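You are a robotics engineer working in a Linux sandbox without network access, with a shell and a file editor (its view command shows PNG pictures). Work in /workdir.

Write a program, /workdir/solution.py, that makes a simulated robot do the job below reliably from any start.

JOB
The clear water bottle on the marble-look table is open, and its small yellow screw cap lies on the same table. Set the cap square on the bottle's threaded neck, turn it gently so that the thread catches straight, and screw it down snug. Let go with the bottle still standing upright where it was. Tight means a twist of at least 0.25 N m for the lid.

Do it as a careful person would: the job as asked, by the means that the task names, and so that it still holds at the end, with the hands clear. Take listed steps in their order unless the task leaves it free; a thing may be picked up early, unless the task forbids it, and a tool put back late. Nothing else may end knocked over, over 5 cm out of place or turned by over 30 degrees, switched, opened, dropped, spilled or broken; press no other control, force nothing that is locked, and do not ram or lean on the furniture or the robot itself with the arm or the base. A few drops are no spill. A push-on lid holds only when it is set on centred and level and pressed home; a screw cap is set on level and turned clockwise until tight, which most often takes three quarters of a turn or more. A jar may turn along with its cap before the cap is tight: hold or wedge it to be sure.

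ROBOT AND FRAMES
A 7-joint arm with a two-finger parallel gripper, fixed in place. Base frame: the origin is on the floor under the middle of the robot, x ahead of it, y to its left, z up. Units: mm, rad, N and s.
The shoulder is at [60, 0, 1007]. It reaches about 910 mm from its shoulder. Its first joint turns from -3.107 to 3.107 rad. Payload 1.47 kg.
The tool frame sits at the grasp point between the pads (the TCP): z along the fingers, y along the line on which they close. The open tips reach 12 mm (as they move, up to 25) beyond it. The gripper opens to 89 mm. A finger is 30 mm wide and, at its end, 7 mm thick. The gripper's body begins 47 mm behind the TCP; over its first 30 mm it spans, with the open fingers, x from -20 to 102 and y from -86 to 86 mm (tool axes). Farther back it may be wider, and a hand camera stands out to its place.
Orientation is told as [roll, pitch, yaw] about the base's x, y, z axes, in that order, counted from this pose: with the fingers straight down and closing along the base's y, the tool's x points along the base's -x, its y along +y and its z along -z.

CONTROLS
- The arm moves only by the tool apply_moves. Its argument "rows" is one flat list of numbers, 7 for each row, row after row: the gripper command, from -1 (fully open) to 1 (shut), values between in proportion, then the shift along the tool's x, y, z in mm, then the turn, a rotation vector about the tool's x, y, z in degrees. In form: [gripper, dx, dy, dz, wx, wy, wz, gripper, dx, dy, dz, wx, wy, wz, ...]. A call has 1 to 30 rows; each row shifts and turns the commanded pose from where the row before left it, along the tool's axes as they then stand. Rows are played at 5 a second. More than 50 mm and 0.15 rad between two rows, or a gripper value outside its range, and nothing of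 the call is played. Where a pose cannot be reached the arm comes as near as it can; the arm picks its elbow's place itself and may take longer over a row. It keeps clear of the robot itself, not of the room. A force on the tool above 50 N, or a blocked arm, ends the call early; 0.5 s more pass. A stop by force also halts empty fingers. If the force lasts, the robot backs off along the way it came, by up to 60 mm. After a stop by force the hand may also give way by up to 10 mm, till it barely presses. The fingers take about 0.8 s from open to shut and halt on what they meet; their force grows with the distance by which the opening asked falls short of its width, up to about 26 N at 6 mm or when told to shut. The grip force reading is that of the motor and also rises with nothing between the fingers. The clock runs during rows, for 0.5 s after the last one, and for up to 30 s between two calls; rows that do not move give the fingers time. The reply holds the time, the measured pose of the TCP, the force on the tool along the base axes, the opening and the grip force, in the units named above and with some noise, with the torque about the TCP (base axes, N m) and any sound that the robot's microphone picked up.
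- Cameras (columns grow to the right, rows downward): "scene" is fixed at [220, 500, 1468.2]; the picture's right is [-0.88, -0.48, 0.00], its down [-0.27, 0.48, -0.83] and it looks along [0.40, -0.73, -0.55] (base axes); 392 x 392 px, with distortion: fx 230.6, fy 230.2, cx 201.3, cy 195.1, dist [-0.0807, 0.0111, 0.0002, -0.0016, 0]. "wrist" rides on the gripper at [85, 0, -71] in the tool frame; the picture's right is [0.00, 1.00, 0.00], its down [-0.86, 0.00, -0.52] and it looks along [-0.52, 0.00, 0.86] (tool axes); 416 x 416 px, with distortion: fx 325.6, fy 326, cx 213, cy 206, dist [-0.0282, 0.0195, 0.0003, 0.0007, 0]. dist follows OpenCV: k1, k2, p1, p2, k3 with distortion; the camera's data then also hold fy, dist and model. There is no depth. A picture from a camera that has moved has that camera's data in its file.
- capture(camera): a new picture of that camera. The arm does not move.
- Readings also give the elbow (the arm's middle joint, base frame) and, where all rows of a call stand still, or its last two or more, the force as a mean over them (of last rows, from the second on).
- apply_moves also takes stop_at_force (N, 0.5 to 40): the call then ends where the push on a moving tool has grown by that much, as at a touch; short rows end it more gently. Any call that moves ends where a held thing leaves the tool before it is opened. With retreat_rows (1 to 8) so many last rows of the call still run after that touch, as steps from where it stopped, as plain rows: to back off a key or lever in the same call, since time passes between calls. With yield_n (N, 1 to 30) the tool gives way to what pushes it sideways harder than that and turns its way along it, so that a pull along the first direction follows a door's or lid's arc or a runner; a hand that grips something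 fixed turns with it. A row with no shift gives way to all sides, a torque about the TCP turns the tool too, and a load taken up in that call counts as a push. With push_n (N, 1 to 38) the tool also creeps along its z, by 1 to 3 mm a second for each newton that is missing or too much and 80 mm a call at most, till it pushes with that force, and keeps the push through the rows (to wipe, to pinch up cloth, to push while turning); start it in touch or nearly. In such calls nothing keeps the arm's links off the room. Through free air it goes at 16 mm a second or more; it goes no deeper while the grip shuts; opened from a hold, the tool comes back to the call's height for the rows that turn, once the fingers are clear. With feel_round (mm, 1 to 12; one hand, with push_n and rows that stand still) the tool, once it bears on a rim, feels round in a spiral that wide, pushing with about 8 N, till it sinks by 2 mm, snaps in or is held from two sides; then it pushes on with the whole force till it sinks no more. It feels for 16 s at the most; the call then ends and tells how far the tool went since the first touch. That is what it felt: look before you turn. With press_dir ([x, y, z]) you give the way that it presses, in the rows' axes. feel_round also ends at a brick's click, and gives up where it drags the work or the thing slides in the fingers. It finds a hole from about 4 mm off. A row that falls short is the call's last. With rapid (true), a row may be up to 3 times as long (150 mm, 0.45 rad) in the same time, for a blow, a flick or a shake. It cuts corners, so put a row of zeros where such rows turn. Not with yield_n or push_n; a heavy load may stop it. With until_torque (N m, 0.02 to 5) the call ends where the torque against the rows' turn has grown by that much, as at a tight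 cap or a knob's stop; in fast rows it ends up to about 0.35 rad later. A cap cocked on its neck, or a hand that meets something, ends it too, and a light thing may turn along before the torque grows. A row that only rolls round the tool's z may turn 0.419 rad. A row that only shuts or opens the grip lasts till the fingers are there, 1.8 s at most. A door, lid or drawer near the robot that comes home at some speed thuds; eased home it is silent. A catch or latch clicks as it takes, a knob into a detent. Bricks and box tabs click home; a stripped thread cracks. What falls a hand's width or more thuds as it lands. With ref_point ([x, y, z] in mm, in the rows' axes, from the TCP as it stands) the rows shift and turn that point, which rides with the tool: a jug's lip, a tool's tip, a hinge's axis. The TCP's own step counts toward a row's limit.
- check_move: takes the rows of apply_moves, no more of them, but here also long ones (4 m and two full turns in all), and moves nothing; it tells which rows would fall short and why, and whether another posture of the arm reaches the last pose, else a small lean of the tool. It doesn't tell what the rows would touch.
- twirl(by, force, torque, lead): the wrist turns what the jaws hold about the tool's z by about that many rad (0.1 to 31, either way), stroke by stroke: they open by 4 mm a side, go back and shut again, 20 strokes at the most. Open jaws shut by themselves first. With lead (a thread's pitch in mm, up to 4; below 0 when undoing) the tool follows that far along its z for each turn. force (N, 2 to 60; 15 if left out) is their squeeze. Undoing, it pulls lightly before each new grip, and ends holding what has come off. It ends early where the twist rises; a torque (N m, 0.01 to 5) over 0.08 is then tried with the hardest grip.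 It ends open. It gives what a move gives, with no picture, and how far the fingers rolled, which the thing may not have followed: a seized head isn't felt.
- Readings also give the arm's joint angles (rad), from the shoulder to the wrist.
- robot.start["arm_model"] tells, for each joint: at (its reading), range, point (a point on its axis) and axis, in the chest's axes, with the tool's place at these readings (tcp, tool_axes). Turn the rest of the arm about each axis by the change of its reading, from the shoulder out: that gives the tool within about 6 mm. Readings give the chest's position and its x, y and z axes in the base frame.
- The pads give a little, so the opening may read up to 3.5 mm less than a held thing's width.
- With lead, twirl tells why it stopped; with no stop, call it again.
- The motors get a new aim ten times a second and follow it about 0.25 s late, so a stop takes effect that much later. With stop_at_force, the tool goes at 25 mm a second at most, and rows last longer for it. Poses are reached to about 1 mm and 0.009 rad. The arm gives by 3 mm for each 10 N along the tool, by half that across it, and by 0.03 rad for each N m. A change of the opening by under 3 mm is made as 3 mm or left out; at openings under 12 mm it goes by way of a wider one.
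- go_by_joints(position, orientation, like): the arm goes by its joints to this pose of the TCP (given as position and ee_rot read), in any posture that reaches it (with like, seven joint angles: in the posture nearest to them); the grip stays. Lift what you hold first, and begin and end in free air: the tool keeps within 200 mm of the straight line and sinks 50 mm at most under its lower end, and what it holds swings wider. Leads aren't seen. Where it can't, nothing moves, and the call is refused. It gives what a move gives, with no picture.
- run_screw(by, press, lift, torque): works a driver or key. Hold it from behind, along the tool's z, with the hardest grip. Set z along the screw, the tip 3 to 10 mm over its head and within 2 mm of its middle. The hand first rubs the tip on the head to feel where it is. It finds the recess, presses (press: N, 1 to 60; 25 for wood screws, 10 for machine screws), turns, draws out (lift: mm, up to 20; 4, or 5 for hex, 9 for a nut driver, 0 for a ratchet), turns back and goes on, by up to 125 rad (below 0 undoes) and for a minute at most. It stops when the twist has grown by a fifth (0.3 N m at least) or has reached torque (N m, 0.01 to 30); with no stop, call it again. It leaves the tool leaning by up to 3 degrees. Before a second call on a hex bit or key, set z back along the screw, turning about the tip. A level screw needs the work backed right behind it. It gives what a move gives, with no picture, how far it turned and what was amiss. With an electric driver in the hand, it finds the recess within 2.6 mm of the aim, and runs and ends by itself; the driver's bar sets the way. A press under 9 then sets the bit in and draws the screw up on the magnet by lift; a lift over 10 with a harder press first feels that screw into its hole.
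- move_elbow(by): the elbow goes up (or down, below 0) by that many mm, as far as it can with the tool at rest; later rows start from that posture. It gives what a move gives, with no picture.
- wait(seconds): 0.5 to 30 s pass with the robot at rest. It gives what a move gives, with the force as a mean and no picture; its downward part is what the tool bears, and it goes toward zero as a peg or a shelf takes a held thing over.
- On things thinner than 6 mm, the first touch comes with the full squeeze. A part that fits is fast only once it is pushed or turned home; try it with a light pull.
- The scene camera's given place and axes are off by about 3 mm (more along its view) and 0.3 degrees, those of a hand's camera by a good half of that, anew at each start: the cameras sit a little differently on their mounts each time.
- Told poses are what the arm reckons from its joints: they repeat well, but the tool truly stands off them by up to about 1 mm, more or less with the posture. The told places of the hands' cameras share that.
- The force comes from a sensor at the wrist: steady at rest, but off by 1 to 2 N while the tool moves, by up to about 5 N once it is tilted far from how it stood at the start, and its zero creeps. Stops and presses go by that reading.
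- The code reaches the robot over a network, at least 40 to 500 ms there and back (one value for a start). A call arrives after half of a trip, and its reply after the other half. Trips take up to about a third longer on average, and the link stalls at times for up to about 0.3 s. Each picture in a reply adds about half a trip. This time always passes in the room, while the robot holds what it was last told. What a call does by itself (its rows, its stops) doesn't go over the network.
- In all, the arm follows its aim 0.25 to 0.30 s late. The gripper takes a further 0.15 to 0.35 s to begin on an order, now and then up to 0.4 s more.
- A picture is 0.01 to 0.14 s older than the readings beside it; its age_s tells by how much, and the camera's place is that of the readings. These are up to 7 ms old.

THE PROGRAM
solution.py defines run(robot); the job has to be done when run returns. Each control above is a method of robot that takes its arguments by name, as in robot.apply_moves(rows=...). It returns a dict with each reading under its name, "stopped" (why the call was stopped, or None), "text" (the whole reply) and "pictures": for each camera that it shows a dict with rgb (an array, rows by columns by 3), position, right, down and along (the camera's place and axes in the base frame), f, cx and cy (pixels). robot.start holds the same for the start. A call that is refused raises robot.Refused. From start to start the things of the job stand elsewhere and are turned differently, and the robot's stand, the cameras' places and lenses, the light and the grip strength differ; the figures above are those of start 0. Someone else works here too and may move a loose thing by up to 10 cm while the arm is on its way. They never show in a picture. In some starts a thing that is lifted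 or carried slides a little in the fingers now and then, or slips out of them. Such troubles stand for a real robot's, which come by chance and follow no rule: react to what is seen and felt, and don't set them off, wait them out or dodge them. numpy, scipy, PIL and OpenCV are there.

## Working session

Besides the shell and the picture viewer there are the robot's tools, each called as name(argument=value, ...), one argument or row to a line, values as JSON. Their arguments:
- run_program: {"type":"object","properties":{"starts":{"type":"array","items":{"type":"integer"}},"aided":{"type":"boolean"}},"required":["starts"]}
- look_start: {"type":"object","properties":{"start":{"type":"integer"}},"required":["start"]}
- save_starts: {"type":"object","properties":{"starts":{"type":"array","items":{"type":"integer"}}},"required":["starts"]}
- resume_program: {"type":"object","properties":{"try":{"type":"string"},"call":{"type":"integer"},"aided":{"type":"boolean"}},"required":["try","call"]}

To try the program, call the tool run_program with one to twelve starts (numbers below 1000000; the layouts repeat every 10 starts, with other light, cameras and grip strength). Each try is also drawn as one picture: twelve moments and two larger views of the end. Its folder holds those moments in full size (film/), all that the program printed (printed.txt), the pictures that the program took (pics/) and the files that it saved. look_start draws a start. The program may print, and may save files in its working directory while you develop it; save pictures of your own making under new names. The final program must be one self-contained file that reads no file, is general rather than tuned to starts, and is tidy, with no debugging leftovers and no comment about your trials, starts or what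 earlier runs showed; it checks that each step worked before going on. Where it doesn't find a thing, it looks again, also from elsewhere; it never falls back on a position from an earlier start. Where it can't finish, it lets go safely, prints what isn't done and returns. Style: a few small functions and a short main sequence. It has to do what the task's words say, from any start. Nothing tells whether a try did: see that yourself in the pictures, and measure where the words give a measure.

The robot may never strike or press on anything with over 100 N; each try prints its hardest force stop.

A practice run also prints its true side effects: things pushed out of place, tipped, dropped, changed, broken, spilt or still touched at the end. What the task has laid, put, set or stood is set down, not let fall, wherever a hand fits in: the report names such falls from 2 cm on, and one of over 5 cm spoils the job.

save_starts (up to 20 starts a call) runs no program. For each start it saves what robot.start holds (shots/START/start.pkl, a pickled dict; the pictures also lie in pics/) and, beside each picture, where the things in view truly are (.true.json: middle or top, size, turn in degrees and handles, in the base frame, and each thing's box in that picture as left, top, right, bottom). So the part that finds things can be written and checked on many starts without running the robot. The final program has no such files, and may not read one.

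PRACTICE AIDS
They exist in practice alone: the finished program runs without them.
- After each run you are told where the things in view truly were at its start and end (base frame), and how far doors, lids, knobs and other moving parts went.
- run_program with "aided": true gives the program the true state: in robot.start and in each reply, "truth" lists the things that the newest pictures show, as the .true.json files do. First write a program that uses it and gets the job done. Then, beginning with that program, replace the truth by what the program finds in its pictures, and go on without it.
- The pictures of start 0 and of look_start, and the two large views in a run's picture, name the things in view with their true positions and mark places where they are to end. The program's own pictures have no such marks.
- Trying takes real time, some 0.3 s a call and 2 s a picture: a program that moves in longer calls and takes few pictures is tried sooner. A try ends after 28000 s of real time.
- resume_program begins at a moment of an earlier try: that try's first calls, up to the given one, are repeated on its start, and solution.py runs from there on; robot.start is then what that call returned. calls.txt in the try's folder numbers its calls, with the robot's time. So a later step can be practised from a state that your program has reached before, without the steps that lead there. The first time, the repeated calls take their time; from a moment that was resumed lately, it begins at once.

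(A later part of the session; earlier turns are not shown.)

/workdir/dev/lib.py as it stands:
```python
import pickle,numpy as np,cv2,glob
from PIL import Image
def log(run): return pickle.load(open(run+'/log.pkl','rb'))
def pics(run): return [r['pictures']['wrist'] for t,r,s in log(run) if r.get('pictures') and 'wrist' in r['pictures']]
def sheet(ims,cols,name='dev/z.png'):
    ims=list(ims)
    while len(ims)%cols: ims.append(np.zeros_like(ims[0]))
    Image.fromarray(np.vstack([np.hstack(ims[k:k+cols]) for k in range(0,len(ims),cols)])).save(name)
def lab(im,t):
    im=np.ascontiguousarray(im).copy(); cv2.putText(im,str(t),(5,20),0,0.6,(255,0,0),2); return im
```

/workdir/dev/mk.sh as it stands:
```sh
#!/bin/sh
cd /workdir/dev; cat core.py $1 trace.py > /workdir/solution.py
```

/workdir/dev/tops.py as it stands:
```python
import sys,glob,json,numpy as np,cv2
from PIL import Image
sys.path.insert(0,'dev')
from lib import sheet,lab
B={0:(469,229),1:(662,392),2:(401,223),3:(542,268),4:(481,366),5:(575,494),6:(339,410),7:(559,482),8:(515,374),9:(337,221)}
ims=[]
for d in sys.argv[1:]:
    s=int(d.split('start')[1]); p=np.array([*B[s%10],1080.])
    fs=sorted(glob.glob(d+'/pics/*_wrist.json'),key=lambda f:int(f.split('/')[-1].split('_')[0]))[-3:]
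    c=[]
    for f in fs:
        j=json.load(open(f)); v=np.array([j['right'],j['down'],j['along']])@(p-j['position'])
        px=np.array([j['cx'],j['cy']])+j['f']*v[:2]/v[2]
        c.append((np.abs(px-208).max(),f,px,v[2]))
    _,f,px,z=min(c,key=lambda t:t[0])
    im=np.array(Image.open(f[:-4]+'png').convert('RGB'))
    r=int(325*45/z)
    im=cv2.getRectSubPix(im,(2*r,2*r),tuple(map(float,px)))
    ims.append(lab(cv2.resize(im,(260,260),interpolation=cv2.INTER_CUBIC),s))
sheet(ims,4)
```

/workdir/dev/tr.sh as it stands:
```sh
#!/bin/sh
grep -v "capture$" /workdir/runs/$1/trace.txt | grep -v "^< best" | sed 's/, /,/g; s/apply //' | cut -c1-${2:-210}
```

run_program(
  starts=[71650,71651,71652,71653,71654,71655,71656,71657,71658,71659,71664,71666],
)

```text
start 71650: the program ran to its end; ended at 191 s after 99 calls; force stops 0; side effects: none; picture: runs/048_start71650/film.png
truly, at the start (base frame, mm): water bottle middle [470.0, 229.0, 986.0], turned -107.0 degrees
truly, at the end (base frame, mm): water bottle middle [471.0, 227.0, 986.0], turned -114.0 degrees; lid middle [471.0, 227.0, 1090.0], turned -108.0 degrees
The cap is tightened to 0.31 N m.

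start 71651: the program ran to its end; ended at 234 s after 115 calls; force stops 0; side effects: none; picture: runs/048_start71651/film.png
truly, at the start (base frame, mm): water bottle middle [662.0, 392.0, 986.0], turned -17.0 degrees
truly, at the end (base frame, mm): water bottle middle [661.0, 395.0, 986.0], turned -31.0 degrees
The cap is tightened to 0.31 N m.

start 71652: the program ran to its end; ended at 150 s after 81 calls; force stops 0; side effects: none; picture: runs/048_start71652/film.png
truly, at the start (base frame, mm): water bottle middle [401.0, 223.0, 986.0], turned -176.0 degrees
truly, at the end (base frame, mm): water bottle middle [403.0, 222.0, 986.0], turned 179.0 degrees; lid middle [403.0, 222.0, 1090.0], turned -111.0 degrees
The cap is tightened to 0.34 N m.

start 71653: the program ran to its end; ended at 153 s after 83 calls; force stops 0; side effects: none; picture: runs/048_start71653/film.png
truly, at the start (base frame, mm): water bottle middle [542.0, 267.0, 986.0], turned 168.0 degrees
truly, at the end (base frame, mm): water bottle middle [544.0, 266.0, 986.0], turned 156.0 degrees; lid middle [544.0, 266.0, 1090.0], turned -124.0 degrees
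The cap is tightened to 0.33 N m.

start 71654: the program ran to its end; ended at 152 s after 80 calls; force stops 0; side effects: none; picture: runs/048_start71654/film.png
truly, at the start (base frame, mm): water bottle middle [481.0, 366.0, 986.0], turned -135.0 degrees
truly, at the end (base frame, mm): water bottle middle [482.0, 366.0, 986.0], turned -149.0 degrees; lid middle [482.0, 366.0, 1090.0], turned -113.0 degrees
The cap is tightened to 0.31 N m.

start 71655: the program ran to its end; ended at 249 s after 115 calls; force stops 0; side effects: none; picture: runs/048_start71655/film.png
truly, at the start (base frame, mm): water bottle middle [575.0, 494.0, 986.0], turned -155.0 degrees
truly, at the end (base frame, mm): water bottle middle [574.0, 494.0, 986.0], turned -160.0 degrees
The cap is tightened to 0.34 N m.

start 71656: the program ran to its end; ended at 149 s after 82 calls; force stops 0; side effects: none; picture: runs/048_start71656/film.png
truly, at the start (base frame, mm): water bottle middle [339.0, 410.0, 986.0], turned 165.0 degrees
truly, at the end (base frame, mm): water bottle middle [340.0, 410.0, 986.0], turned 160.0 degrees; lid middle [340.0, 410.0, 1090.0], turned -79.0 degrees
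The cap is tightened to 0.31 N m.

start 71657: the program ran to its end; ended at 251 s after 114 calls; force stops 0; side effects: none; picture: runs/048_start71657/film.png
truly, at the start (base frame, mm): water bottle middle [559.0, 482.0, 986.0], turned -80.0 degrees
truly, at the end (base frame, mm): water bottle middle [560.0, 480.0, 986.0], turned -87.0 degrees
The cap is tightened to 0.32 N m.

start 71658: the program ran to its end; ended at 230 s after 115 calls; force stops 0; side effects: none; picture: runs/048_start71658/film.png
truly, at the start (base frame, mm): water bottle middle [515.0, 374.0, 986.0], turned 60.0 degrees
truly, at the end (base frame, mm): water bottle middle [513.0, 373.0, 986.0], turned 48.0 degrees; lid middle [513.0, 373.0, 1090.0], turned -111.0 degrees
The cap is tightened to 0.31 N m.

start 71659: the program ran to its end; ended at 186 s after 81 calls; force stops 0; side effects: none; picture: runs/048_start71659/film.png
truly, at the start (base frame, mm): water bottle middle [337.0, 221.0, 986.0], turned 118.0 degrees
truly, at the end (base frame, mm): water bottle middle [340.0, 222.0, 986.0], turned 99.0 degrees; lid middle [340.0, 222.0, 1090.0], turned -120.0 degrees
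The cap is tightened to 0.33 N m.

start 71664: the program ran to its end; ended at 179 s after 86 calls; force stops 0; side effects: none; picture: runs/048_start71664/film.png
truly, at the start (base frame, mm): water bottle middle [481.0, 366.0, 986.0], turned -135.0 degrees
truly, at the end (base frame, mm): water bottle middle [481.0, 367.0, 986.0], turned -137.0 degrees; lid middle [481.0, 367.0, 1090.0], turned -98.0 degrees
The cap is tightened to 0.32 N m.

start 71666: the program ran to its end; ended at 157 s after 81 calls; force stops 0; side effects: none; picture: runs/048_start71666/film.png
truly, at the start (base frame, mm): water bottle middle [339.0, 410.0, 986.0], turned 165.0 degrees
truly, at the end (base frame, mm): water bottle middle [338.0, 411.0, 986.0], turned 154.0 degrees; lid middle [338.0, 411.0, 1090.0], turned -90.0 degrees
The cap is tightened to 0.32 N m.
```

```bash
cd /workdir; sed -i 's/sheet(ims,4)/sheet(ims,6 if len(ims)>12 else 4)/; s/(260,260)/(210,210)/' dev/tops.py; python dev/tops.py runs/047_* runs/048_*; cmp solution.py runs/048_start71666/solution.py && cmp solution.py dev/core.py && echo same; head -c 600 runs/047_start5441/calls.txt; ls runs/047_start5441/pics | grep png | tr '\n' ' '
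```

```text
same
1 1.4 s apply_moves
2 2.9 s apply_moves
3 6.8 s go_by_joints
4 6.9 s capture
5 9.0 s go_by_joints
6 9.1 s capture
7 10.5 s go_by_joints
8 10.7 s capture
9 17.6 s apply_moves
10 17.7 s capture
11 20.9 s apply_moves
12 22.8 s apply_moves
13 26.0 s apply_moves
14 26.2 s capture
15 27.5 s apply_moves
16 32.1 s apply_moves
17 34.2 s apply_moves
18 36.2 s apply_moves
19 38.6 s apply_moves
20 40.3 s apply_moves
21 41.9 s apply_moves
22 43.9 s apply_moves
23 45.8 s apply_moves
24 47.8 s apply_moves
25 49.8 s apply_moves
26 52.6 s go_by_joints
27 52.8 s capture
28 54.9 s go_by_joints
29 55.1 s capture
000_scene.png 000_wrist.png 005_wrist.png 007_wrist.png 009_wrist.png 012_wrist.png 017_wrist.png 034_wrist.png 037_wrist.png 039_wrist.png 042_wrist.png 047_wrist.png 063_wrist.png 065_wrist.png 067_wrist.png 070_wrist.png 075_wrist.png 091_wrist.png 094_wrist.png 096_wrist.png 099_wrist.png 104_wrist.png 118_wrist.png 123_wrist.png 125_wrist.png 134_wrist.png 137_wrist.png 141_wrist.png 190_wrist.png 192_wrist.png 195_wrist.png 199_wrist.png 214_wrist.png 216_wrist.png 218_wrist.png 
```

View /workdir/dev/z.png

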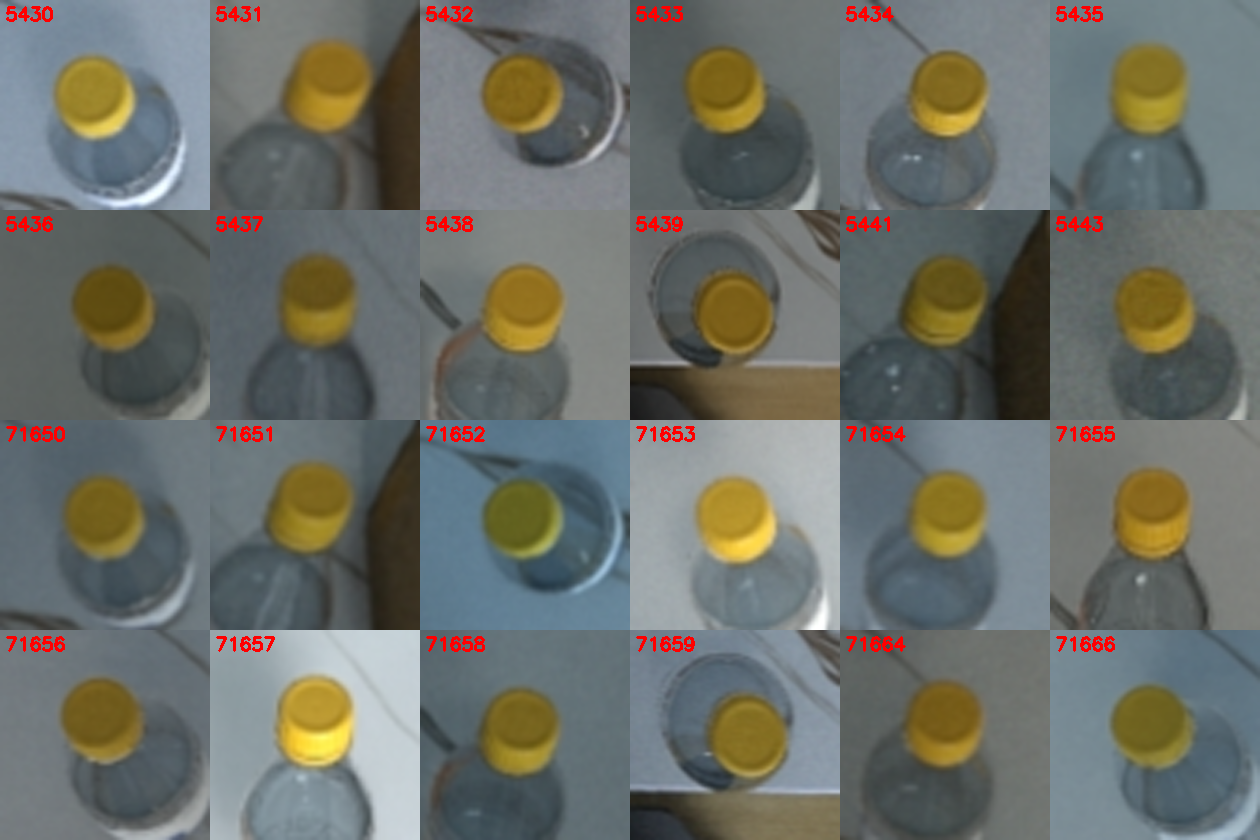

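View /workdir/runs/047_start5441/film.png

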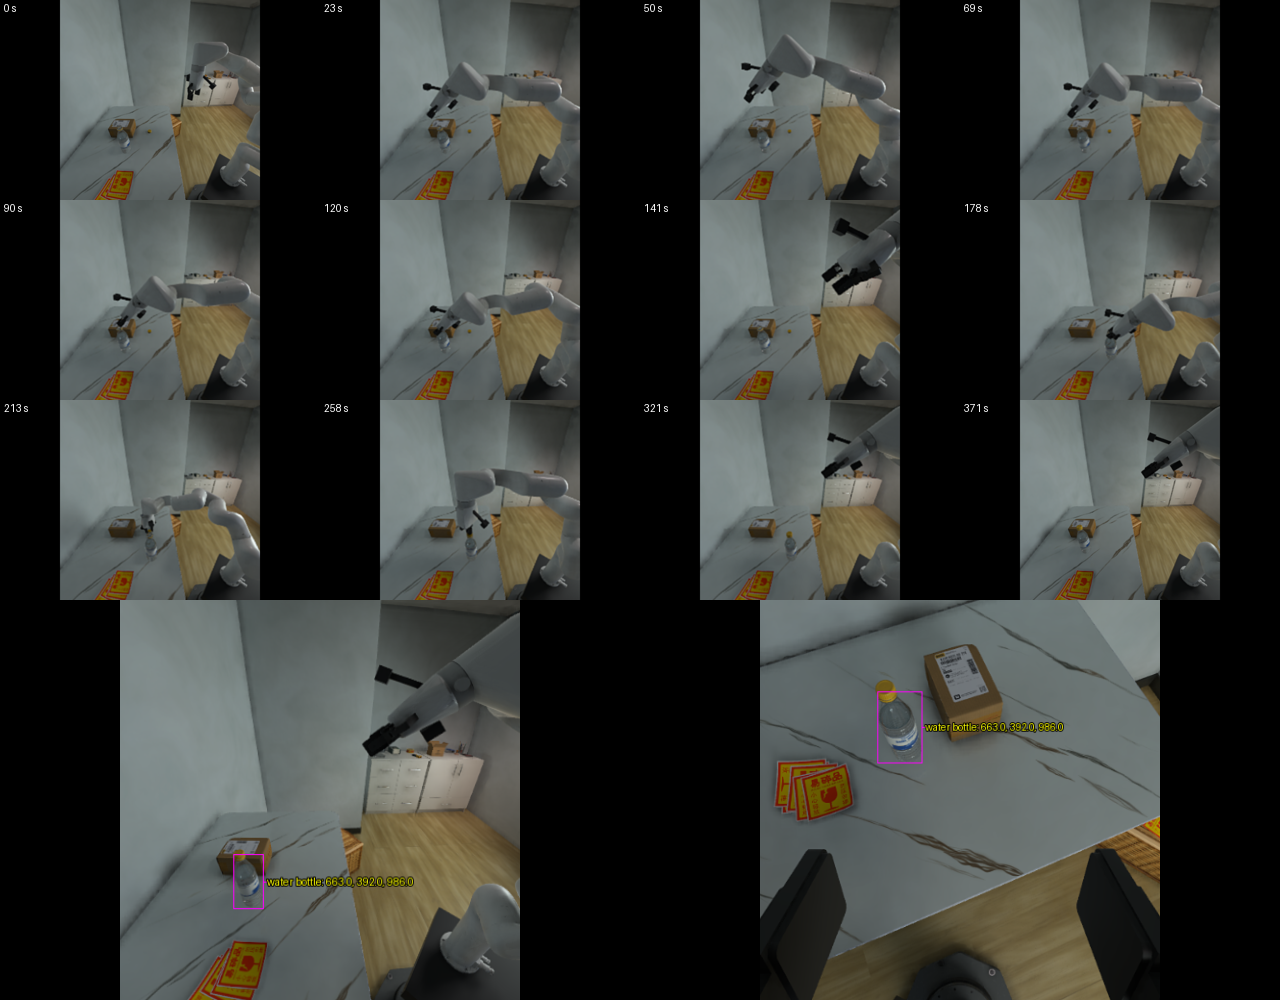

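```bash
cd /workdir; dev/mk.sh; wc -l solution.py
```

```text
728 solution.py
```

run_program(
  starts=[5441,315],
  aided=true,
)

```text
start 5441: the program ran to its end; ended at 249 s after 117 calls; force stops 0; side effects: none; picture: runs/049_start5441/film.png
truly, at the start (base frame, mm): water bottle middle [662.0, 392.0, 986.0], turned -17.0 degrees
truly, at the end (base frame, mm): water bottle middle [661.0, 392.0, 986.0], turned -30.0 degrees
The cap is tightened to 0.32 N m.

start 315: the program ran to its end; ended at 123 s after 53 calls; force stops 0; side effects: water was pushed out of place; picture: runs/049_start315/film.png
truly, at the start (base frame, mm): water bottle middle [575.0, 494.0, 986.0], turned -155.0 degrees
truly, at the end (base frame, mm): water bottle middle [448.0, 363.0, 986.0], turned -155.0 degrees; lid middle [848.0, 275.0, 896.0], turned -87.0 degrees; small parcel middle [820.0, 396.0, 927.0], turned -47.0 degrees
Trouble: the cap slipped out
Trouble: stopped in row 4: the force on the tool changed by as much as was asked; the commanded pose now lies on the row's line, as far along as the tool got
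Trouble: the place is out of reach
Trouble: the place is out of reach
Trouble: the place is out of reach
Trouble: the place is out of reach
Trouble: the place is out of reach
Trouble: the place is out of reach
Trouble: the place is out of reach
Trouble: the place is out of reach
Trouble: the place is out of reach
Trouble: the place is out of reach
Trouble: the place is out of reach
Trouble: the place is out of reach
Trouble: the place is out of reach
Trouble: the place is out of reach
Trouble: the place is out of reach
Trouble: the place is out of reach
Not done: the cap is not seen to be screwed down tight.
Not done: the bottle is not seen to stand where it was.
```

```bash
cd /workdir; cp dev/core.py solution.py; for s in 5441 315; do dev/tr.sh 049_start$s 260 | sed -n '/> carry/,/[<!] carry/p' | sed 's/ j7 [^ ]*//' | cut -c1-220; echo -----; done
```

```text
> carry (.,.,[-157.93,-98.11,0.0])
  19 8  t 39.0 [648.2,384.7,1105.3] [-0.005,0.749,-2.564] F [-0.3,-0.2,-4.2] T [0.07,0.01,0.02] w 25.9 21.0 
        truth [('water',[661.0,393.0,999.0],-17.0,0),('lid',[672.0,177.0,886.0],-45.0,0)]
  20 25 {'stop_at_force': 2.5} t 47.3 [490.7,286.3,1105.3] [-0.005,0.749,-2.564] F [-0.3,-0.2,-4.1] T [0.05,0.01,0.03] w 25.9 21.6 
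        truth [('water',[503.0,295.0,999.0],-17.0,0),('lid',[672.0,177.0,886.0],-45.0,0)]
> set_down (.,.)
  21 27 {'stop_at_force': 3} t 50.9 [488.9,285.6,1093.3] [-0.004,0.752,-2.557] F [0.3,-0.4,-2.3] T [0.15,0.01,0.08] w 25.9 20.7 stopped in row 15: the force on the tool changed by as much as was asked; the commanded pose
        truth [('water',[502.0,294.0,987.0],-16.0,0),('lid',[672.0,177.0,886.0],-45.0,0)]
  22 4  t 53.0 [489.4,286.1,1093.1] [-0.004,0.752,-2.557] F [0.0,-0.3,0.0] T [0.11,-0.02,0.05] w 69.8 0.1 
        truth [('water',[503.0,294.0,986.0],-16.0,0),('lid',[672.0,177.0,886.0],-45.0,0)]
  23 7  t 55.0 [489.5,286.1,1162.2] [-0.004,0.752,-2.557] F [-0.2,-0.1,-0.1] T [0.09,-0.04,0.03] w 69.8 0.1 
< set_down  = None
< carry  = None
> carry (.,.,[158.52,95.65,0.0])
  105 8  t 223.3 [490.2,290.4,1106.8] [0.002,0.754,-2.546] F [0.1,-0.2,-3.8] T [0.05,0.08,0.07] w 31.3 21.1 
        truth [('water',[502.0,298.0,998.0],-29.0,0),('lid',[502.0,299.0,1102.0],-115.0,0)]
  106 25 {'stop_at_force': 2.5} t 231.6 [649.5,386.4,1105.3] [0.002,0.752,-2.557] F [0.0,-0.2,-3.8] T [0.04,0.06,0.05] w 31.3 20.6 
        truth [('water',[661.0,394.0,997.0],-30.0,1),('lid',[661.0,395.0,1100.0],-116.0,1)]
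> set_down (.,.)
  107 27 {'stop_at_force': 3} t 234.9 [649.2,385.9,1095.1] [0.002,0.754,-2.555] F [0.1,-0.4,-1.8] T [0.05,-0.03,0.03] w 31.3 21.0 stopped in row 13: the force on the tool changed by as much as was asked; the commanded po
        truth [('water',[661.0,393.0,987.0],-30.0,0),('lid',[661.0,394.0,1090.0],-116.0,1)]
  108 4  t 236.9 [649.2,386.0,1095.0] [0.002,0.754,-2.555] F [0.0,-0.3,0.2] T [0.09,0.01,0.07] w 70.6 0.0 
        truth [('water',[661.0,392.0,986.0],-30.0,0),('lid',[661.0,392.0,1090.0],-116.0,0)]
  109 7  t 239.0 [648.6,386.0,1163.0] [0.0,0.752,-2.564] F [-0.4,0.0,0.2] T [0.06,-0.03,0.01] w 70.6 0.0 
< set_down  = None
< carry  = None
-----
> carry (.,.,[-128.09,-129.9,0.0])
  19 8  t 37.1 [563.7,485.4,1109.1] [0.0,0.749,-2.381] F [0.3,1.1,-2.6] T [-0.26,0.19,-0.06] w 25.7 27.8 
        truth [('water',[575.0,494.0,999.0],-155.0,0),('lid',[672.0,248.0,886.0],-45.0,0)]
  20 24 {'stop_at_force': 2.5} t 45.3 [437.0,353.8,1108.5] [-0.005,0.749,-2.384] F [0.7,1.3,-2.7] T [-0.28,0.21,-0.04] w 25.7 27.7 
        truth [('water',[448.0,363.0,998.0],-155.0,0),('lid',[672.0,248.0,886.0],-45.0,0)]
> set_down (.,.)
  21 27 {'stop_at_force': 3} t 48.8 [436.2,353.8,1096.7] [0.004,0.752,-2.386] F [0.4,1.9,-1.0] T [-0.21,0.18,-0.07] w 25.7 28.0 stopped in row 14: the force on the tool changed by as much as was asked; the commanded pose
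        truth [('water',[448.0,363.0,987.0],-155.0,0),('lid',[672.0,248.0,886.0],-45.0,0)]
  22 4  t 50.8 [436.5,353.9,1096.5] [0.004,0.754,-2.386] F [0.5,1.3,1.7] T [-0.25,0.18,-0.06] w 70.5 0.1 
        truth [('water',[448.0,363.0,986.0],-155.0,0),('lid',[672.0,248.0,886.0],-45.0,0)]
  23 7  t 52.9 [436.4,353.8,1166.1] [0.003,0.754,-2.388] F [0.4,0.9,1.2] T [-0.18,0.14,-0.05] w 70.5 0.1 
< set_down  = None
< carry  = None
-----
```

```bash
cd /workdir; dev/tr.sh 049_start315 260 | sed -n '/> measure_neck/,$p' | grep -v "find_ring\|find_cap (.,10" | sed 's/ j7 [^ ]*//' | cut -c1-220 | head -70
```

```text
> measure_neck (.,.)
  37 23  t 88.3 [672.5,249.1,1164.4] [-0.169,0.248,2.903] F [0.4,0.6,0.6] T [-0.09,0.09,-0.01] w 26.7 1.6 
        truth [('water',[448.0,363.0,986.0],-155.0,0),('lid',[684.0,258.0,964.0],-42.0,24)]
! measure_neck Trouble('the cap slipped out')
! cap_bottle Trouble('the cap slipped out')
> cap_bottle (.,.)
  38 7  t 89.1 [672.4,248.5,1168.3] [-0.178,0.25,2.899] F [0.1,0.4,0.3] T [-0.07,0.03,-0.01] w 0.0 20.5 heard: thud stopped in row 1: the held thing left the tool; the commanded pose is now the measured one
        truth [('water',[448.0,363.0,986.0],-155.0,0),('lid',[848.0,275.0,896.0],-87.0,90)]
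  39 7  t 91.2 [672.3,248.5,1300.4] [-0.403,0.515,2.813] F [0.3,0.7,1.2] T [-0.13,0.13,-0.05] w 0.0 20.6 
  40 4  t 93.6 [672.4,248.5,1300.3] [-0.403,0.515,2.813] F [0.3,0.8,1.1] T [-0.13,0.13,-0.05] w 88.8 0.1 
  41 go_by 0  t 96.4 [198.9,354.7,1400.1] [0.0,0.867,-1.944] F [0.0,1.0,2.4] T [-0.35,0.11,-0.03] w 88.8 0.1 
        truth [('water',[448.0,363.0,986.0],-155.0,0)]
  43 go_by 0  t 98.6 [324.2,272.8,1400.0] [0.006,0.871,-2.336] F [0.2,1.1,2.1] T [-0.28,0.19,-0.07] w 88.8 0.1 
  45 go_by 0  t 100.1 [409.9,147.3,1400.4] [-0.002,0.869,-2.738] F [0.6,1.2,1.5] T [-0.18,0.22,-0.1] w 88.8 0.2 
< find_cap (.,880.7) = None
< find_cap (.,880.7) = [858.08,276.31,880.7]
< find_cap (.,880.7) = [854.79,276.94,880.7]
> take_cap (.,.)
  47 28  t 107.9 [857.1,275.4,1164.0] [-0.002,1.012,-2.812] F [1.0,1.3,0.9] T [-0.13,0.2,-0.1] w 88.8 0.1 
        truth [('water',[448.0,363.0,986.0],-155.0,0),('lid',[848.0,275.0,896.0],-87.0,90)]
< find_cap (.,880.7) = [848.88,275.08,880.7]
< cap_facing (.,[848.88,275.08,880.7]) = [1.0,0.04,-0.0]
> grasp_cap (.,.,[1.0,0.04,-0.0],-0.3)
  49 5  t 109.8 [848.8,275.0,1163.8] [-0.394,0.904,2.985] F [0.8,1.4,1.5] T [-0.17,0.25,-0.12] w 88.8 0.2 
  50 4  t 111.8 [848.9,275.0,1163.9] [-0.394,0.904,2.985] F [0.7,1.2,1.2] T [-0.15,0.21,-0.11] w 54.8 0.1 
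  51 10 {'stop_at_force': 6} t 119.2 [849.0,276.2,1000.4] [-0.243,0.66,3.093] F [0.5,1.0,1.0] T [-0.15,0.15,-0.09] w 54.8 0.1 
< find_cap (.,890.0) = [846.88,275.99,890.0]
  53 4 {'stop_at_force': 6} t 122.7 [847.0,274.1,946.3] [-0.22,0.584,3.108] F [0.4,0.3,0.8] T [-0.08,0.11,-0.04] w 54.8 0.2 stopped in row 4: the force on the tool changed by as much as was asked; the commanded pose now 
! grasp_cap Trouble("stopped in row 4: the force on the tool changed by as much as was asked; the commanded pose now lies on the row's line,as far along as the tool got")
! take_cap Trouble("stopped in row 4: the force on the tool changed by as much as was asked; the commanded pose now lies on the row's line,as far along as the tool got")
! cap_bottle Trouble("stopped in row 4: the force on the tool changed by as much as was asked; the commanded pose now lies on the row's line,as far along as the tool got")
> cap_bottle (.,.)
! cap_bottle Trouble('the place is out of reach')
> cap_bottle (.,.)
! cap_bottle Trouble('the place is out of reach')
> cap_bottle (.,.)
! cap_bottle Trouble('the place is out of reach')
> cap_bottle (.,.)
! cap_bottle Trouble('the place is out of reach')
> cap_bottle (.,.)
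! cap_bottle Trouble('the place is out of reach')
> cap_bottle (.,.)
! cap_bottle Trouble('the place is out of reach')
> cap_bottle (.,.)
! cap_bottle Trouble('the place is out of reach')
> cap_bottle (.,.)
! cap_bottle Trouble('the place is out of reach')
> cap_bottle (.,.)
! cap_bottle Trouble('the place is out of reach')
> cap_bottle (.,.)
! cap_bottle Trouble('the place is out of reach')
> leave_in_place (.,.)
! leave_in_place Trouble('the place is out of reach')
> leave_in_place (.,.)
! leave_in_place Trouble('the place is out of reach')
> leave_in_place (.,.)
! leave_in_place Trouble('the place is out of reach')
> leave_in_place (.,.)
! leave_in_place Trouble('the place is out of reach')
> leave_in_place (.,.)
! leave_in_place Trouble('the place is out of reach')
> leave_in_place (.,.)
! leave_in_place Trouble('the place is out of reach')
```

View /workdir/runs/049_start315/film.png

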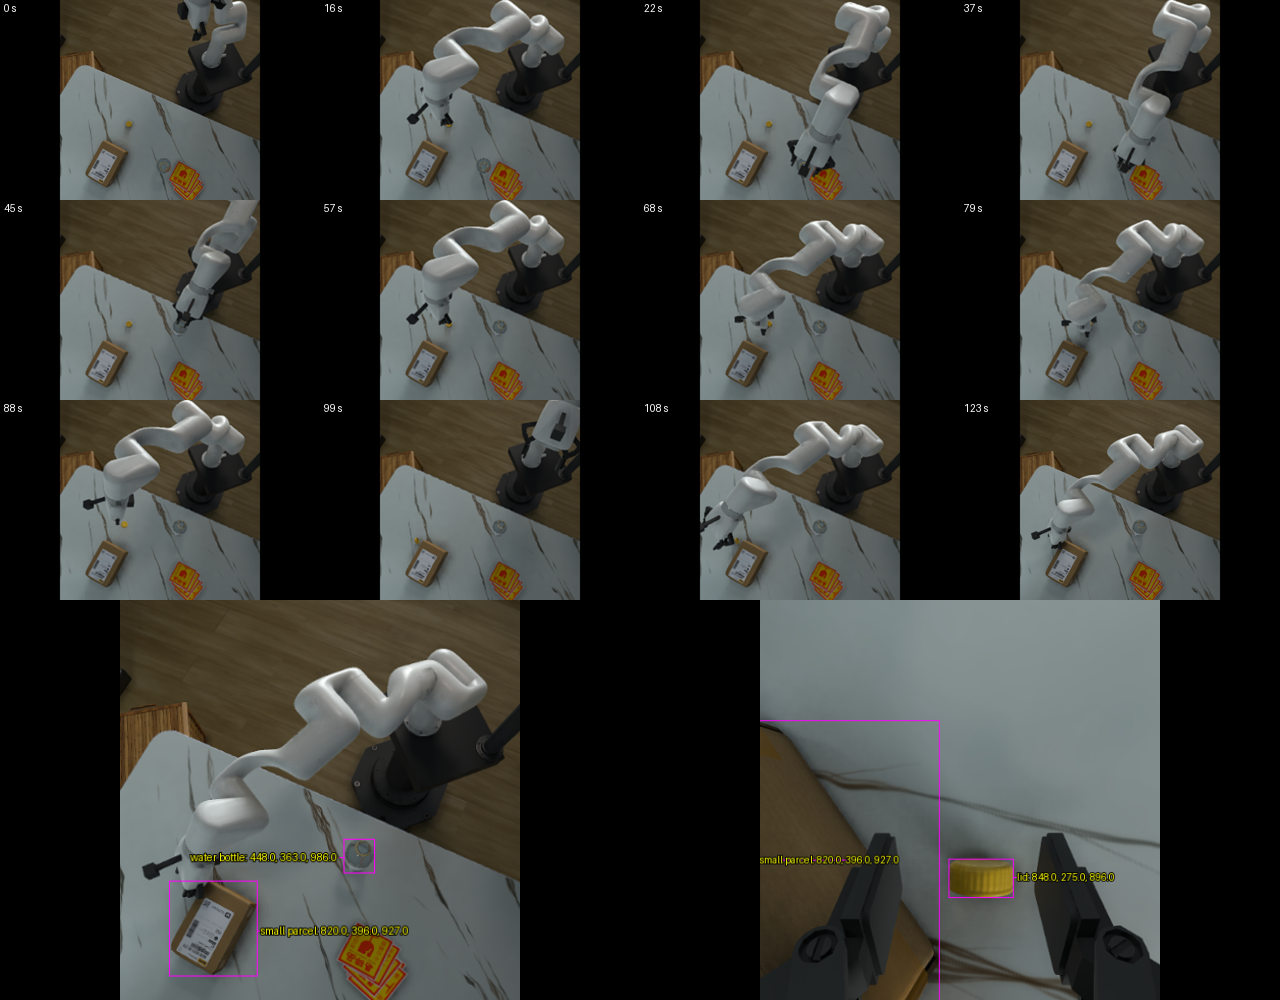

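```bash
cd /workdir; cmp dev/core.py solution.py; cat -n dev/core.py | sed -n 1,360p
```

```text
     1	"""Screws the yellow cap onto the open water bottle.
     2	
     3	The hand camera finds the cap and the yellow ring on the bottle's neck. The cap is set on with the
     4	hand upright, run down gently, and tightened while the hand holds the bottle down on the table.
     5	A bottle beyond the upright hand's reach is brought nearer for that and put back afterwards.
     6	A cap that has slipped out is looked for again and, if need be, turned the right way up.
     7	Lengths are in mm, angles in rad, forces in N.
     8	"""
     9	from collections import namedtuple
    10	from itertools import combinations, product
    11	
    12	import cv2
    13	import numpy as np
    14	from scipy import ndimage
    15	from scipy.spatial.transform import Rotation
    16	
    17	CAP_RADIUS, CAP_HEIGHT = 15.8, 13.0
    18	BOTTLE_RADIUS, BOTTLE_HEIGHT = 32.0, 213.0
    19	RING_HEIGHT = 198.0                     # of the lower edge of the yellow ring on the neck
    20	CAP_EDGE, RING_EDGE = 14.5, 14.8        # radii at which the yellow of each is seen to end
    21	CATCH_DEPTH, SEAT_DEPTH = 6.8, 9.7      # how far the cap sinks over the rim: to the thread, to its seat
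    22	TIGHT, SNUG = 0.27, 0.31                # N m: the least twist, allowing for noise, and the one aimed at
    23	
    24	SHOULDER = np.array([60.0, 0.0, 1007.0])
    25	WRIST_IN, WRIST_BACK, WRIST_REACH = 76.0, 247.0, 635.0
    26	CAP_REACH, BOTTLE_REACH = 690.0, 565.0  # how far out the upright hand can work on each
    27	BOTTLE_LEAN = 0.75                      # of the hand that fetches the bottle from farther out
    28	ELBOW_ROOM, LEAN_ROOM = 125.0, 170.0    # from the bottle, for the upright and the leaning hand at the cap
    29	OPEN_GAP, WIDEST_GAP = 55.0, 89.0
    30	OPEN_TIPS = np.array([15.0, 34.0, 22.0])  # the outer corner of the fingers at the open gap
    31	SHUT_TIP = 24.8                         # how far the shut fingers reach past the TCP
    32	GRIP_HEIGHT = 26.5                      # of the TCP over the held cap's lower edge
    33	TRAVEL_HEIGHT = BOTTLE_HEIGHT + 70.0
    34	MOST_TWIST = 2.7
    35	SCOOP, TIPPED = (2.95, 0.58), (0, 1.08)  # twist and lean; from one to the other stands a flat cap on its side
    36	HAND_OUTLINE = np.array([[x, side * y, 0.0] for side in (1, -1)
    37	                         for x, y in ((110, 10), (102, 45), (50, 70), (0, 86), (-40, 70), (-62, 25))])
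    38	LOW_OUTLINE = np.maximum(HAND_OUTLINE, [-20, -86, 0])  # of the part nearest to the fingers
    39	SWEEPS = ((380, 1400, 0.87), (320, 1400, 0.45), (480, 1300, 0.95))  # how far out, how high, what lean
    40	UP = np.array([0.0, 0.0, 1.0])
    41	DOWN = Rotation.from_euler("y", np.pi)
    42	STILL = np.zeros(6)
    43	
    44	Patch = namedtuple("Patch", "ray distance roundness lengthwise")
    45	
    46	
    47	class Trouble(Exception):
    48	    """A step did not work."""
    49	
    50	
    51	def require(condition, complaint):
    52	    if not condition:
    53	        raise Trouble(complaint)
    54	
    55	
    56	# Geometry
    57	
    58	def level(angle):
    59	    return np.stack([np.cos(angle), np.sin(angle), np.zeros_like(angle)], -1)
    60	
    61	
    62	def circle(count):
    63	    return level(np.linspace(0, 2 * np.pi, count, endpoint=False))
    64	
    65	
    66	def unit(vectors):
    67	    return vectors / np.linalg.norm(vectors, axis=-1, keepdims=True)
    68	
    69	
    70	def bearing(vector):
    71	    return np.arctan2(vector[1], vector[0])
    72	
    73	
    74	def apart(a, b):
    75	    return np.linalg.norm((a - b)[..., :2], axis=-1)
    76	
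    77	
    78	def at_height(place, z):
    79	    return np.array([place[0], place[1], z])
    80	
    81	
    82	def grid(middle, reach, step):
    83	    ticks = np.arange(-reach, reach + step / 2, step)
    84	    x, y = np.meshgrid(ticks, ticks, indexing="ij")
    85	    return middle + np.dstack([x, y, 0 * x])
    86	
    87	
    88	def best(points, scores):
    89	    index = np.unravel_index(np.argmax(scores), scores.shape)
    90	    return points[index], scores[index]
    91	
    92	
    93	def attitude(place, twist, lean):
    94	    """The hand leaning away from the robot and twisted about its fingers (0: camera outwards)."""
    95	    return Rotation.from_euler("ZYZ", [bearing(place - SHOULDER), -lean, twist + np.pi]) * DOWN
    96	
    97	
    98	def least_lean(place):
    99	    leans = np.linspace(0, 1.2, 241)
   100	    out = apart(place, SHOULDER) - WRIST_IN * np.cos(leans) - WRIST_BACK * np.sin(leans)
   101	    up = place[2] - SHOULDER[2] + WRIST_BACK * np.cos(leans) - WRIST_IN * np.sin(leans)
   102	    within = np.hypot(out, up) <= WRIST_REACH
   103	    require(within.any(), "the place is out of reach")
   104	    return leans[np.argmax(within)]
   105	
   106	
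   107	# The hand
   108	
   109	class Hand:
   110	    def __init__(self, robot):
   111	        self.robot, self.state, self.grip = robot, robot.start, -1.0
   112	
   113	    @property
   114	    def place(self):
   115	        return np.array(self.state["position"], float)
   116	
   117	    @property
   118	    def axes(self):
   119	        return Rotation.from_euler("xyz", self.state["ee_rot"]) * DOWN
   120	
   121	    @property
   122	    def angles(self):
   123	        """Twist and lean as they stand."""
   124	        turn = (attitude(self.place, 0, 0).inv() * self.axes).as_matrix()
   125	        return np.array([np.arctan2(-turn[1, 0], turn[1, 1]), np.arctan2(turn[0, 2], turn[2, 2])])
   126	
   127	    @property
   128	    def torque(self):
   129	        return self.state["wrist_torque"][2]
   130	
   131	    @property
   132	    def holding(self):
   133	        return self.grip == 1 and 20 < self.state["grip_width"] < 35 and self.state["gripper_force"] > 8
   134	
   135	    def look(self):
   136	        return View(self.robot.capture(camera="wrist")["pictures"]["wrist"])
   137	
   138	    def play(self, steps, **options):
   139	        rows = [float(value) for step in steps for value in (self.grip, *step)]
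   140	        self.state = self.robot.apply_moves(rows=rows, **options)
   141	        return not self.state["stopped"]
   142	
   143	    def open(self, gap):
   144	        self.grip = 1 - 2 * gap / WIDEST_GAP
   145	        self.play([STILL] * 4)
   146	
   147	    def grasp(self):
   148	        self.open(38)
   149	        self.open(0)
   150	        if not self.holding:
   151	            self.open(OPEN_GAP)
   152	            raise Trouble("the fingers missed")
   153	
   154	    def move(self, place, twist=None, lean=0.0, step=20.0, **options):
   155	        """Go straight to a pose, leaning more where reach demands it; tell whether it was reached."""
   156	        start, angles, length = self.place, self.angles, np.linalg.norm(place - self.place)
   157	        change = np.array([angles[0] if twist is None else twist, max(lean, least_lean(place))]) - angles
   158	        swing = np.abs(change).sum() + apart(place, start) / apart((place + start) / 2, SHOULDER)
   159	        count = int(max(length / step, swing / 0.11)) + 1
   160	        axes, steps = self.axes, []
   161	        for done in range(1, count + 1):
   162	            goal = start + (place - start) * done / count
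   163	            turned = attitude(goal, *(angles + change * done / count))
   164	            steps.append([*axes.inv().apply((place - start) / count),
   165	                          *(axes.inv() * turned).as_rotvec(degrees=True)])
   166	            axes = turned
   167	            if len(steps) == 29 or done == count:
   168	                if not self.play(steps + [STILL], **options) or np.linalg.norm(self.place - goal) > 4 + length / 60:
   169	                    return False
   170	                steps = []
   171	        return True
   172	
   173	    def go(self, place, twist=None, lean=0.0, **options):
   174	        reached = self.move(place, twist, lean, **options)
   175	        require(reached, self.state["stopped"] or "the hand fell short of its goal")
   176	
   177	    def swing(self, place, lean):
   178	        """Go by the joints, into the posture that leaves the wrist free to twist either way."""
   179	        try:
   180	            self.state = self.robot.go_by_joints(
   181	                position=place.tolist(), like=[float(bearing(place - SHOULDER)), -0.6, 0, 1.7, 0, 1.2, 0],
   182	                orientation=(attitude(place, 0, lean) * DOWN.inv()).as_euler("xyz").tolist())
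   183	        except self.robot.Refused:
   184	            self.go(place, 0, lean)
   185	
   186	    def rise(self, z, step=12.0):
   187	        """Go straight up; after a push the first pass falls short by what the arm had given."""
   188	        for advance in (self.move, self.go):
   189	            if self.place[2] < z - 2:
   190	                advance(at_height(self.place, z), lean=self.angles[1], step=step)
   191	
   192	    def touch(self, depth):
   193	        """Sink slowly, by that much at most; tell whether something bears the hand."""
   194	        return not self.move(self.place - depth * UP, lean=self.angles[1], step=1.2, stop_at_force=3)
   195	
   196	    def bear(self, force):
   197	        """Creep down till the hand rests on something with that force."""
   198	        for _ in range(4):
   199	            z = self.place[2]
   200	            self.play([STILL] * 6, push_n=force)
   201	            if z - self.place[2] < 0.7:
   202	                return
   203	
   204	    def press(self, force):
   205	        """Push straight down, setting the hand upright and giving way to any sideways force."""
   206	        shift = 0.35 * at_height(self.state["wrist_force"], 0)
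   207	        tilt = np.degrees(np.cross(self.axes.apply(UP), -UP))
   208	        self.play([self.axes.inv().apply([shift, tilt]).ravel()] + [STILL] * 3, push_n=force)
   209	
   210	    def turn(self, angle, rows, force):
   211	        """Turn clockwise about the fingers while pushing down; tell whether it went easily all the way."""
   212	        self.press(force)
   213	        return self.play([[0, 0, 0, 0, 0, np.degrees(angle) / rows]] * rows, push_n=force, until_torque=0.07)
   214	
   215	
   216	# Seeing
   217	
   218	class View:
   219	    """A picture, as brightness and yellowness against the table's own colour."""
   220	
   221	    def __init__(self, picture):
   222	        self.eye = np.array(picture["position"], float)
   223	        self.axes = np.array([picture[key] for key in ("right", "down", "along")], float)
   224	        self.focal = np.array([picture["f"], picture["fy"]])
   225	        self.middle = np.array([picture["cx"], picture["cy"]])
   226	        self.bend = picture["dist"][:2]
   227	        rgb = cv2.GaussianBlur(picture["rgb"].astype(np.float32), (0, 0), 0.6)
   228	        rgb /= np.median(rgb[rgb[..., 2] >= np.median(rgb[..., 2])], axis=0)
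   229	        self.light = rgb.mean(axis=2)
   230	        self.yellow = (rgb[..., 1] - rgb[..., 2]) / (3 * self.light + 0.15)
   231	
   232	    def stretch(self, flat):
   233	        square = np.minimum((flat ** 2).sum(-1, keepdims=True), 2)
   234	        return 1 + self.bend[0] * square + self.bend[1] * square ** 2
   235	
   236	    def rays(self, pixels):
   237	        flat = (pixels - self.middle) / self.focal
   238	        return unit(self.axes[2] + flat / self.stretch(flat) @ self.axes[:2])
   239	
   240	    def sample(self, image, points):
   241	        seen = (points - self.eye) @ self.axes.T
   242	        flat = seen[..., :2] / np.maximum(seen[..., 2:], 1)
   243	        pixels = self.middle + self.focal * flat * self.stretch(flat)
   244	        return cv2.remap(image, pixels.astype(np.float32), None, cv2.INTER_LINEAR)
   245	
   246	
   247	def yellow_patches(view, least_roundness):
   248	    """Lone, solid yellow patches, the roundest first, each as far away as if it were the cap."""
   249	    labels, _ = ndimage.label(ndimage.binary_fill_holes(ndimage.binary_closing(view.yellow > 0.17)))
   250	    patches = []
   251	    for label in np.flatnonzero(np.bincount(labels.ravel()) > 50)[1:]:
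   252	        rays = view.rays(np.argwhere(labels == label)[:, ::-1])
   253	        spreads, ways = np.linalg.eigh(np.cov(rays.T))
   254	        short, long = 2 * np.sqrt(spreads[1:])
   255	        area = ((rays @ view.axes[2]) ** 3).sum() / view.focal.prod()
   256	        around = rays.mean(0) + 1.6 * long * circle(32)[None, :, :2] @ ways[:, 1:].T
   257	        lone = np.median(view.sample(view.yellow, view.eye + 100 * around)) < 0.07
   258	        solid = area > 0.93 * np.pi * short * long and np.median(view.yellow[labels == label]) > 0.2
   259	        if lone and solid and short > least_roundness * long:
   260	            patches.append(Patch(unit(rays.mean(0)), (CAP_RADIUS + 0.7) / long, short / long, ways[:, 2]))
   261	    return sorted(patches, key=lambda patch: -patch.roundness)
   262	
   263	
   264	def find_table(views):
   265	    """The table's height, from where two lines of sight to the loose cap cross."""
   266	    for one, other in combinations(views, 2):
   267	        for patch, match in product(yellow_patches(one, 0.7), yellow_patches(other, 0.7)):
   268	            length, other_length = np.linalg.lstsq(np.c_[patch.ray, -match.ray], other.eye - one.eye, rcond=None)[0]
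   269	            middle = one.eye + length * patch.ray
   270	            miss = np.linalg.norm(other.eye + other_length * match.ray - middle)
   271	            if miss < 6 and 0.8 * length < patch.distance < 1.3 * length:
   272	                return middle[2] - CAP_HEIGHT / 2
   273	    return None
   274	
   275	
   276	def find_cap(view, z, least_roundness=0.35):
   277	    """The middle of the cap's lower edge, if it is seen at that height."""
   278	    for patch in yellow_patches(view, least_roundness):
   279	        length = (z + CAP_HEIGHT / 2 - view.eye[2]) / patch.ray[2]
   280	        if 0.8 * length < patch.distance < 1.3 * length:
   281	            return at_height(view.eye + length * patch.ray, z)
   282	    return None
   283	
   284	
   285	def find_top(view, table):
   286	    """The cap where it sits on the bottle."""
   287	    return find_cap(view, table + BOTTLE_HEIGHT - SEAT_DEPTH, 0.6)
   288	
   289	
   290	def cap_facing(view, cap):
   291	    """Which way the cap's top faces, seen from above; for a cap on its side, its axis either way."""
   292	    patch = max(yellow_patches(view, 0), key=lambda patch: patch.ray @ (cap - view.eye))
   293	    if patch.roundness < 0.82:
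   294	        return unit(np.cross(patch.lengthwise, UP))
   295	    inside, rim = (np.median(view.sample(view.light, cap + CAP_HEIGHT * UP + radius * circle(24)[None]))
   296	                   for radius in (9.5, CAP_EDGE))
   297	    return -UP if inside < 0.77 * rim else UP
   298	
   299	
   300	def find_ring(view, guess, reach):
   301	    """The middle of the thin yellow ring, searched for around a guess at its height."""
   302	    points = grid(guess + 2 * UP, reach, 2.0)
   303	    inner, band, outer = (np.array([view.sample(view.yellow, points + radius * way) for way in circle(16)])
   304	                          for radius in (8, 14.5, 21))
   305	    ground = np.maximum(inner, outer)
   306	    scores = np.clip(band - ground, -0.04, 0.08).mean(0) - 0.3 * np.median(ground, 0).clip(0)
   307	    ring, score = best(points, scores)
   308	    return ring - 2 * UP if score > 0.03 else None
   309	
   310	
   311	def find_edge(view, guess, radius, reach, width):
   312	    """The exact middle of a level circle whose near side borders a yellow band of that width."""
   313	    ways = level(bearing(view.eye - guess) + np.linspace(-1.1, 1.1, 31))
   314	    for step in (0.5, 0.1):
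   315	        points = grid(guess, reach, step)
   316	        deep, inner, outer = (np.array([view.sample(view.yellow, points + (radius + shift) * way) for way in ways])
   317	                              for shift in (-width, -0.6, 0.6))
   318	        guess, score = best(points, (np.minimum(deep, inner) - outer).mean(0))
   319	        reach = 1.0
   320	    require(score > 0.04, "the cap or the neck is not where it should be")
   321	    return guess
   322	
   323	
   324	def cap_edge(view, guess):
   325	    return find_edge(view, guess, CAP_EDGE, 12, 5.0)
   326	
   327	
   328	def ring_edge(view, guess):
   329	    return find_edge(view, guess, RING_EDGE, 5, 0.6)
   330	
   331	
   332	def confirmed(findings):
   333	    """The latest place on which two views agree."""
   334	    places = [place for place in reversed(findings) if place is not None]
   335	    return next(((a + b) / 2 for a, b in combinations(places, 2) if apart(a, b) < 15), None)
   336	
   337	
   338	class Scene:
   339	    """Where the things were last seen, and how much bare table lies around each place."""
   340	
   341	    def __init__(self):
   342	        self.table = self.cap = self.bottle = self.home = self.clearance = None
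   343	        self.table_felt = self.capped = False
   344	
   345	    def survey(self, hand, cap_needed):
   346	        """Sweep the table from one viewpoint after another, till the things are found."""
   347	        views, findings = [], []
   348	        self.table = self.table if self.table_felt else None
   349	        for view in viewpoints(hand):
   350	            views.append(view)
   351	            self.table = find_table(views) if self.table is None else self.table
   352	            if self.table is None or len(views) < 3:
   353	                continue
   354	            findings += map(self.search, views[len(findings):])
   355	            top, cap, ring = map(confirmed, zip(*findings))
   356	            self.capped = top is not None
   357	            if self.capped or ring is not None and (cap is not None or not cap_needed):
   358	                self.bottle = top if self.capped else ring
   359	                self.cap = top if self.capped else self.cap if cap is None else cap
   360	                if cap is not None and not self.table_felt:
```

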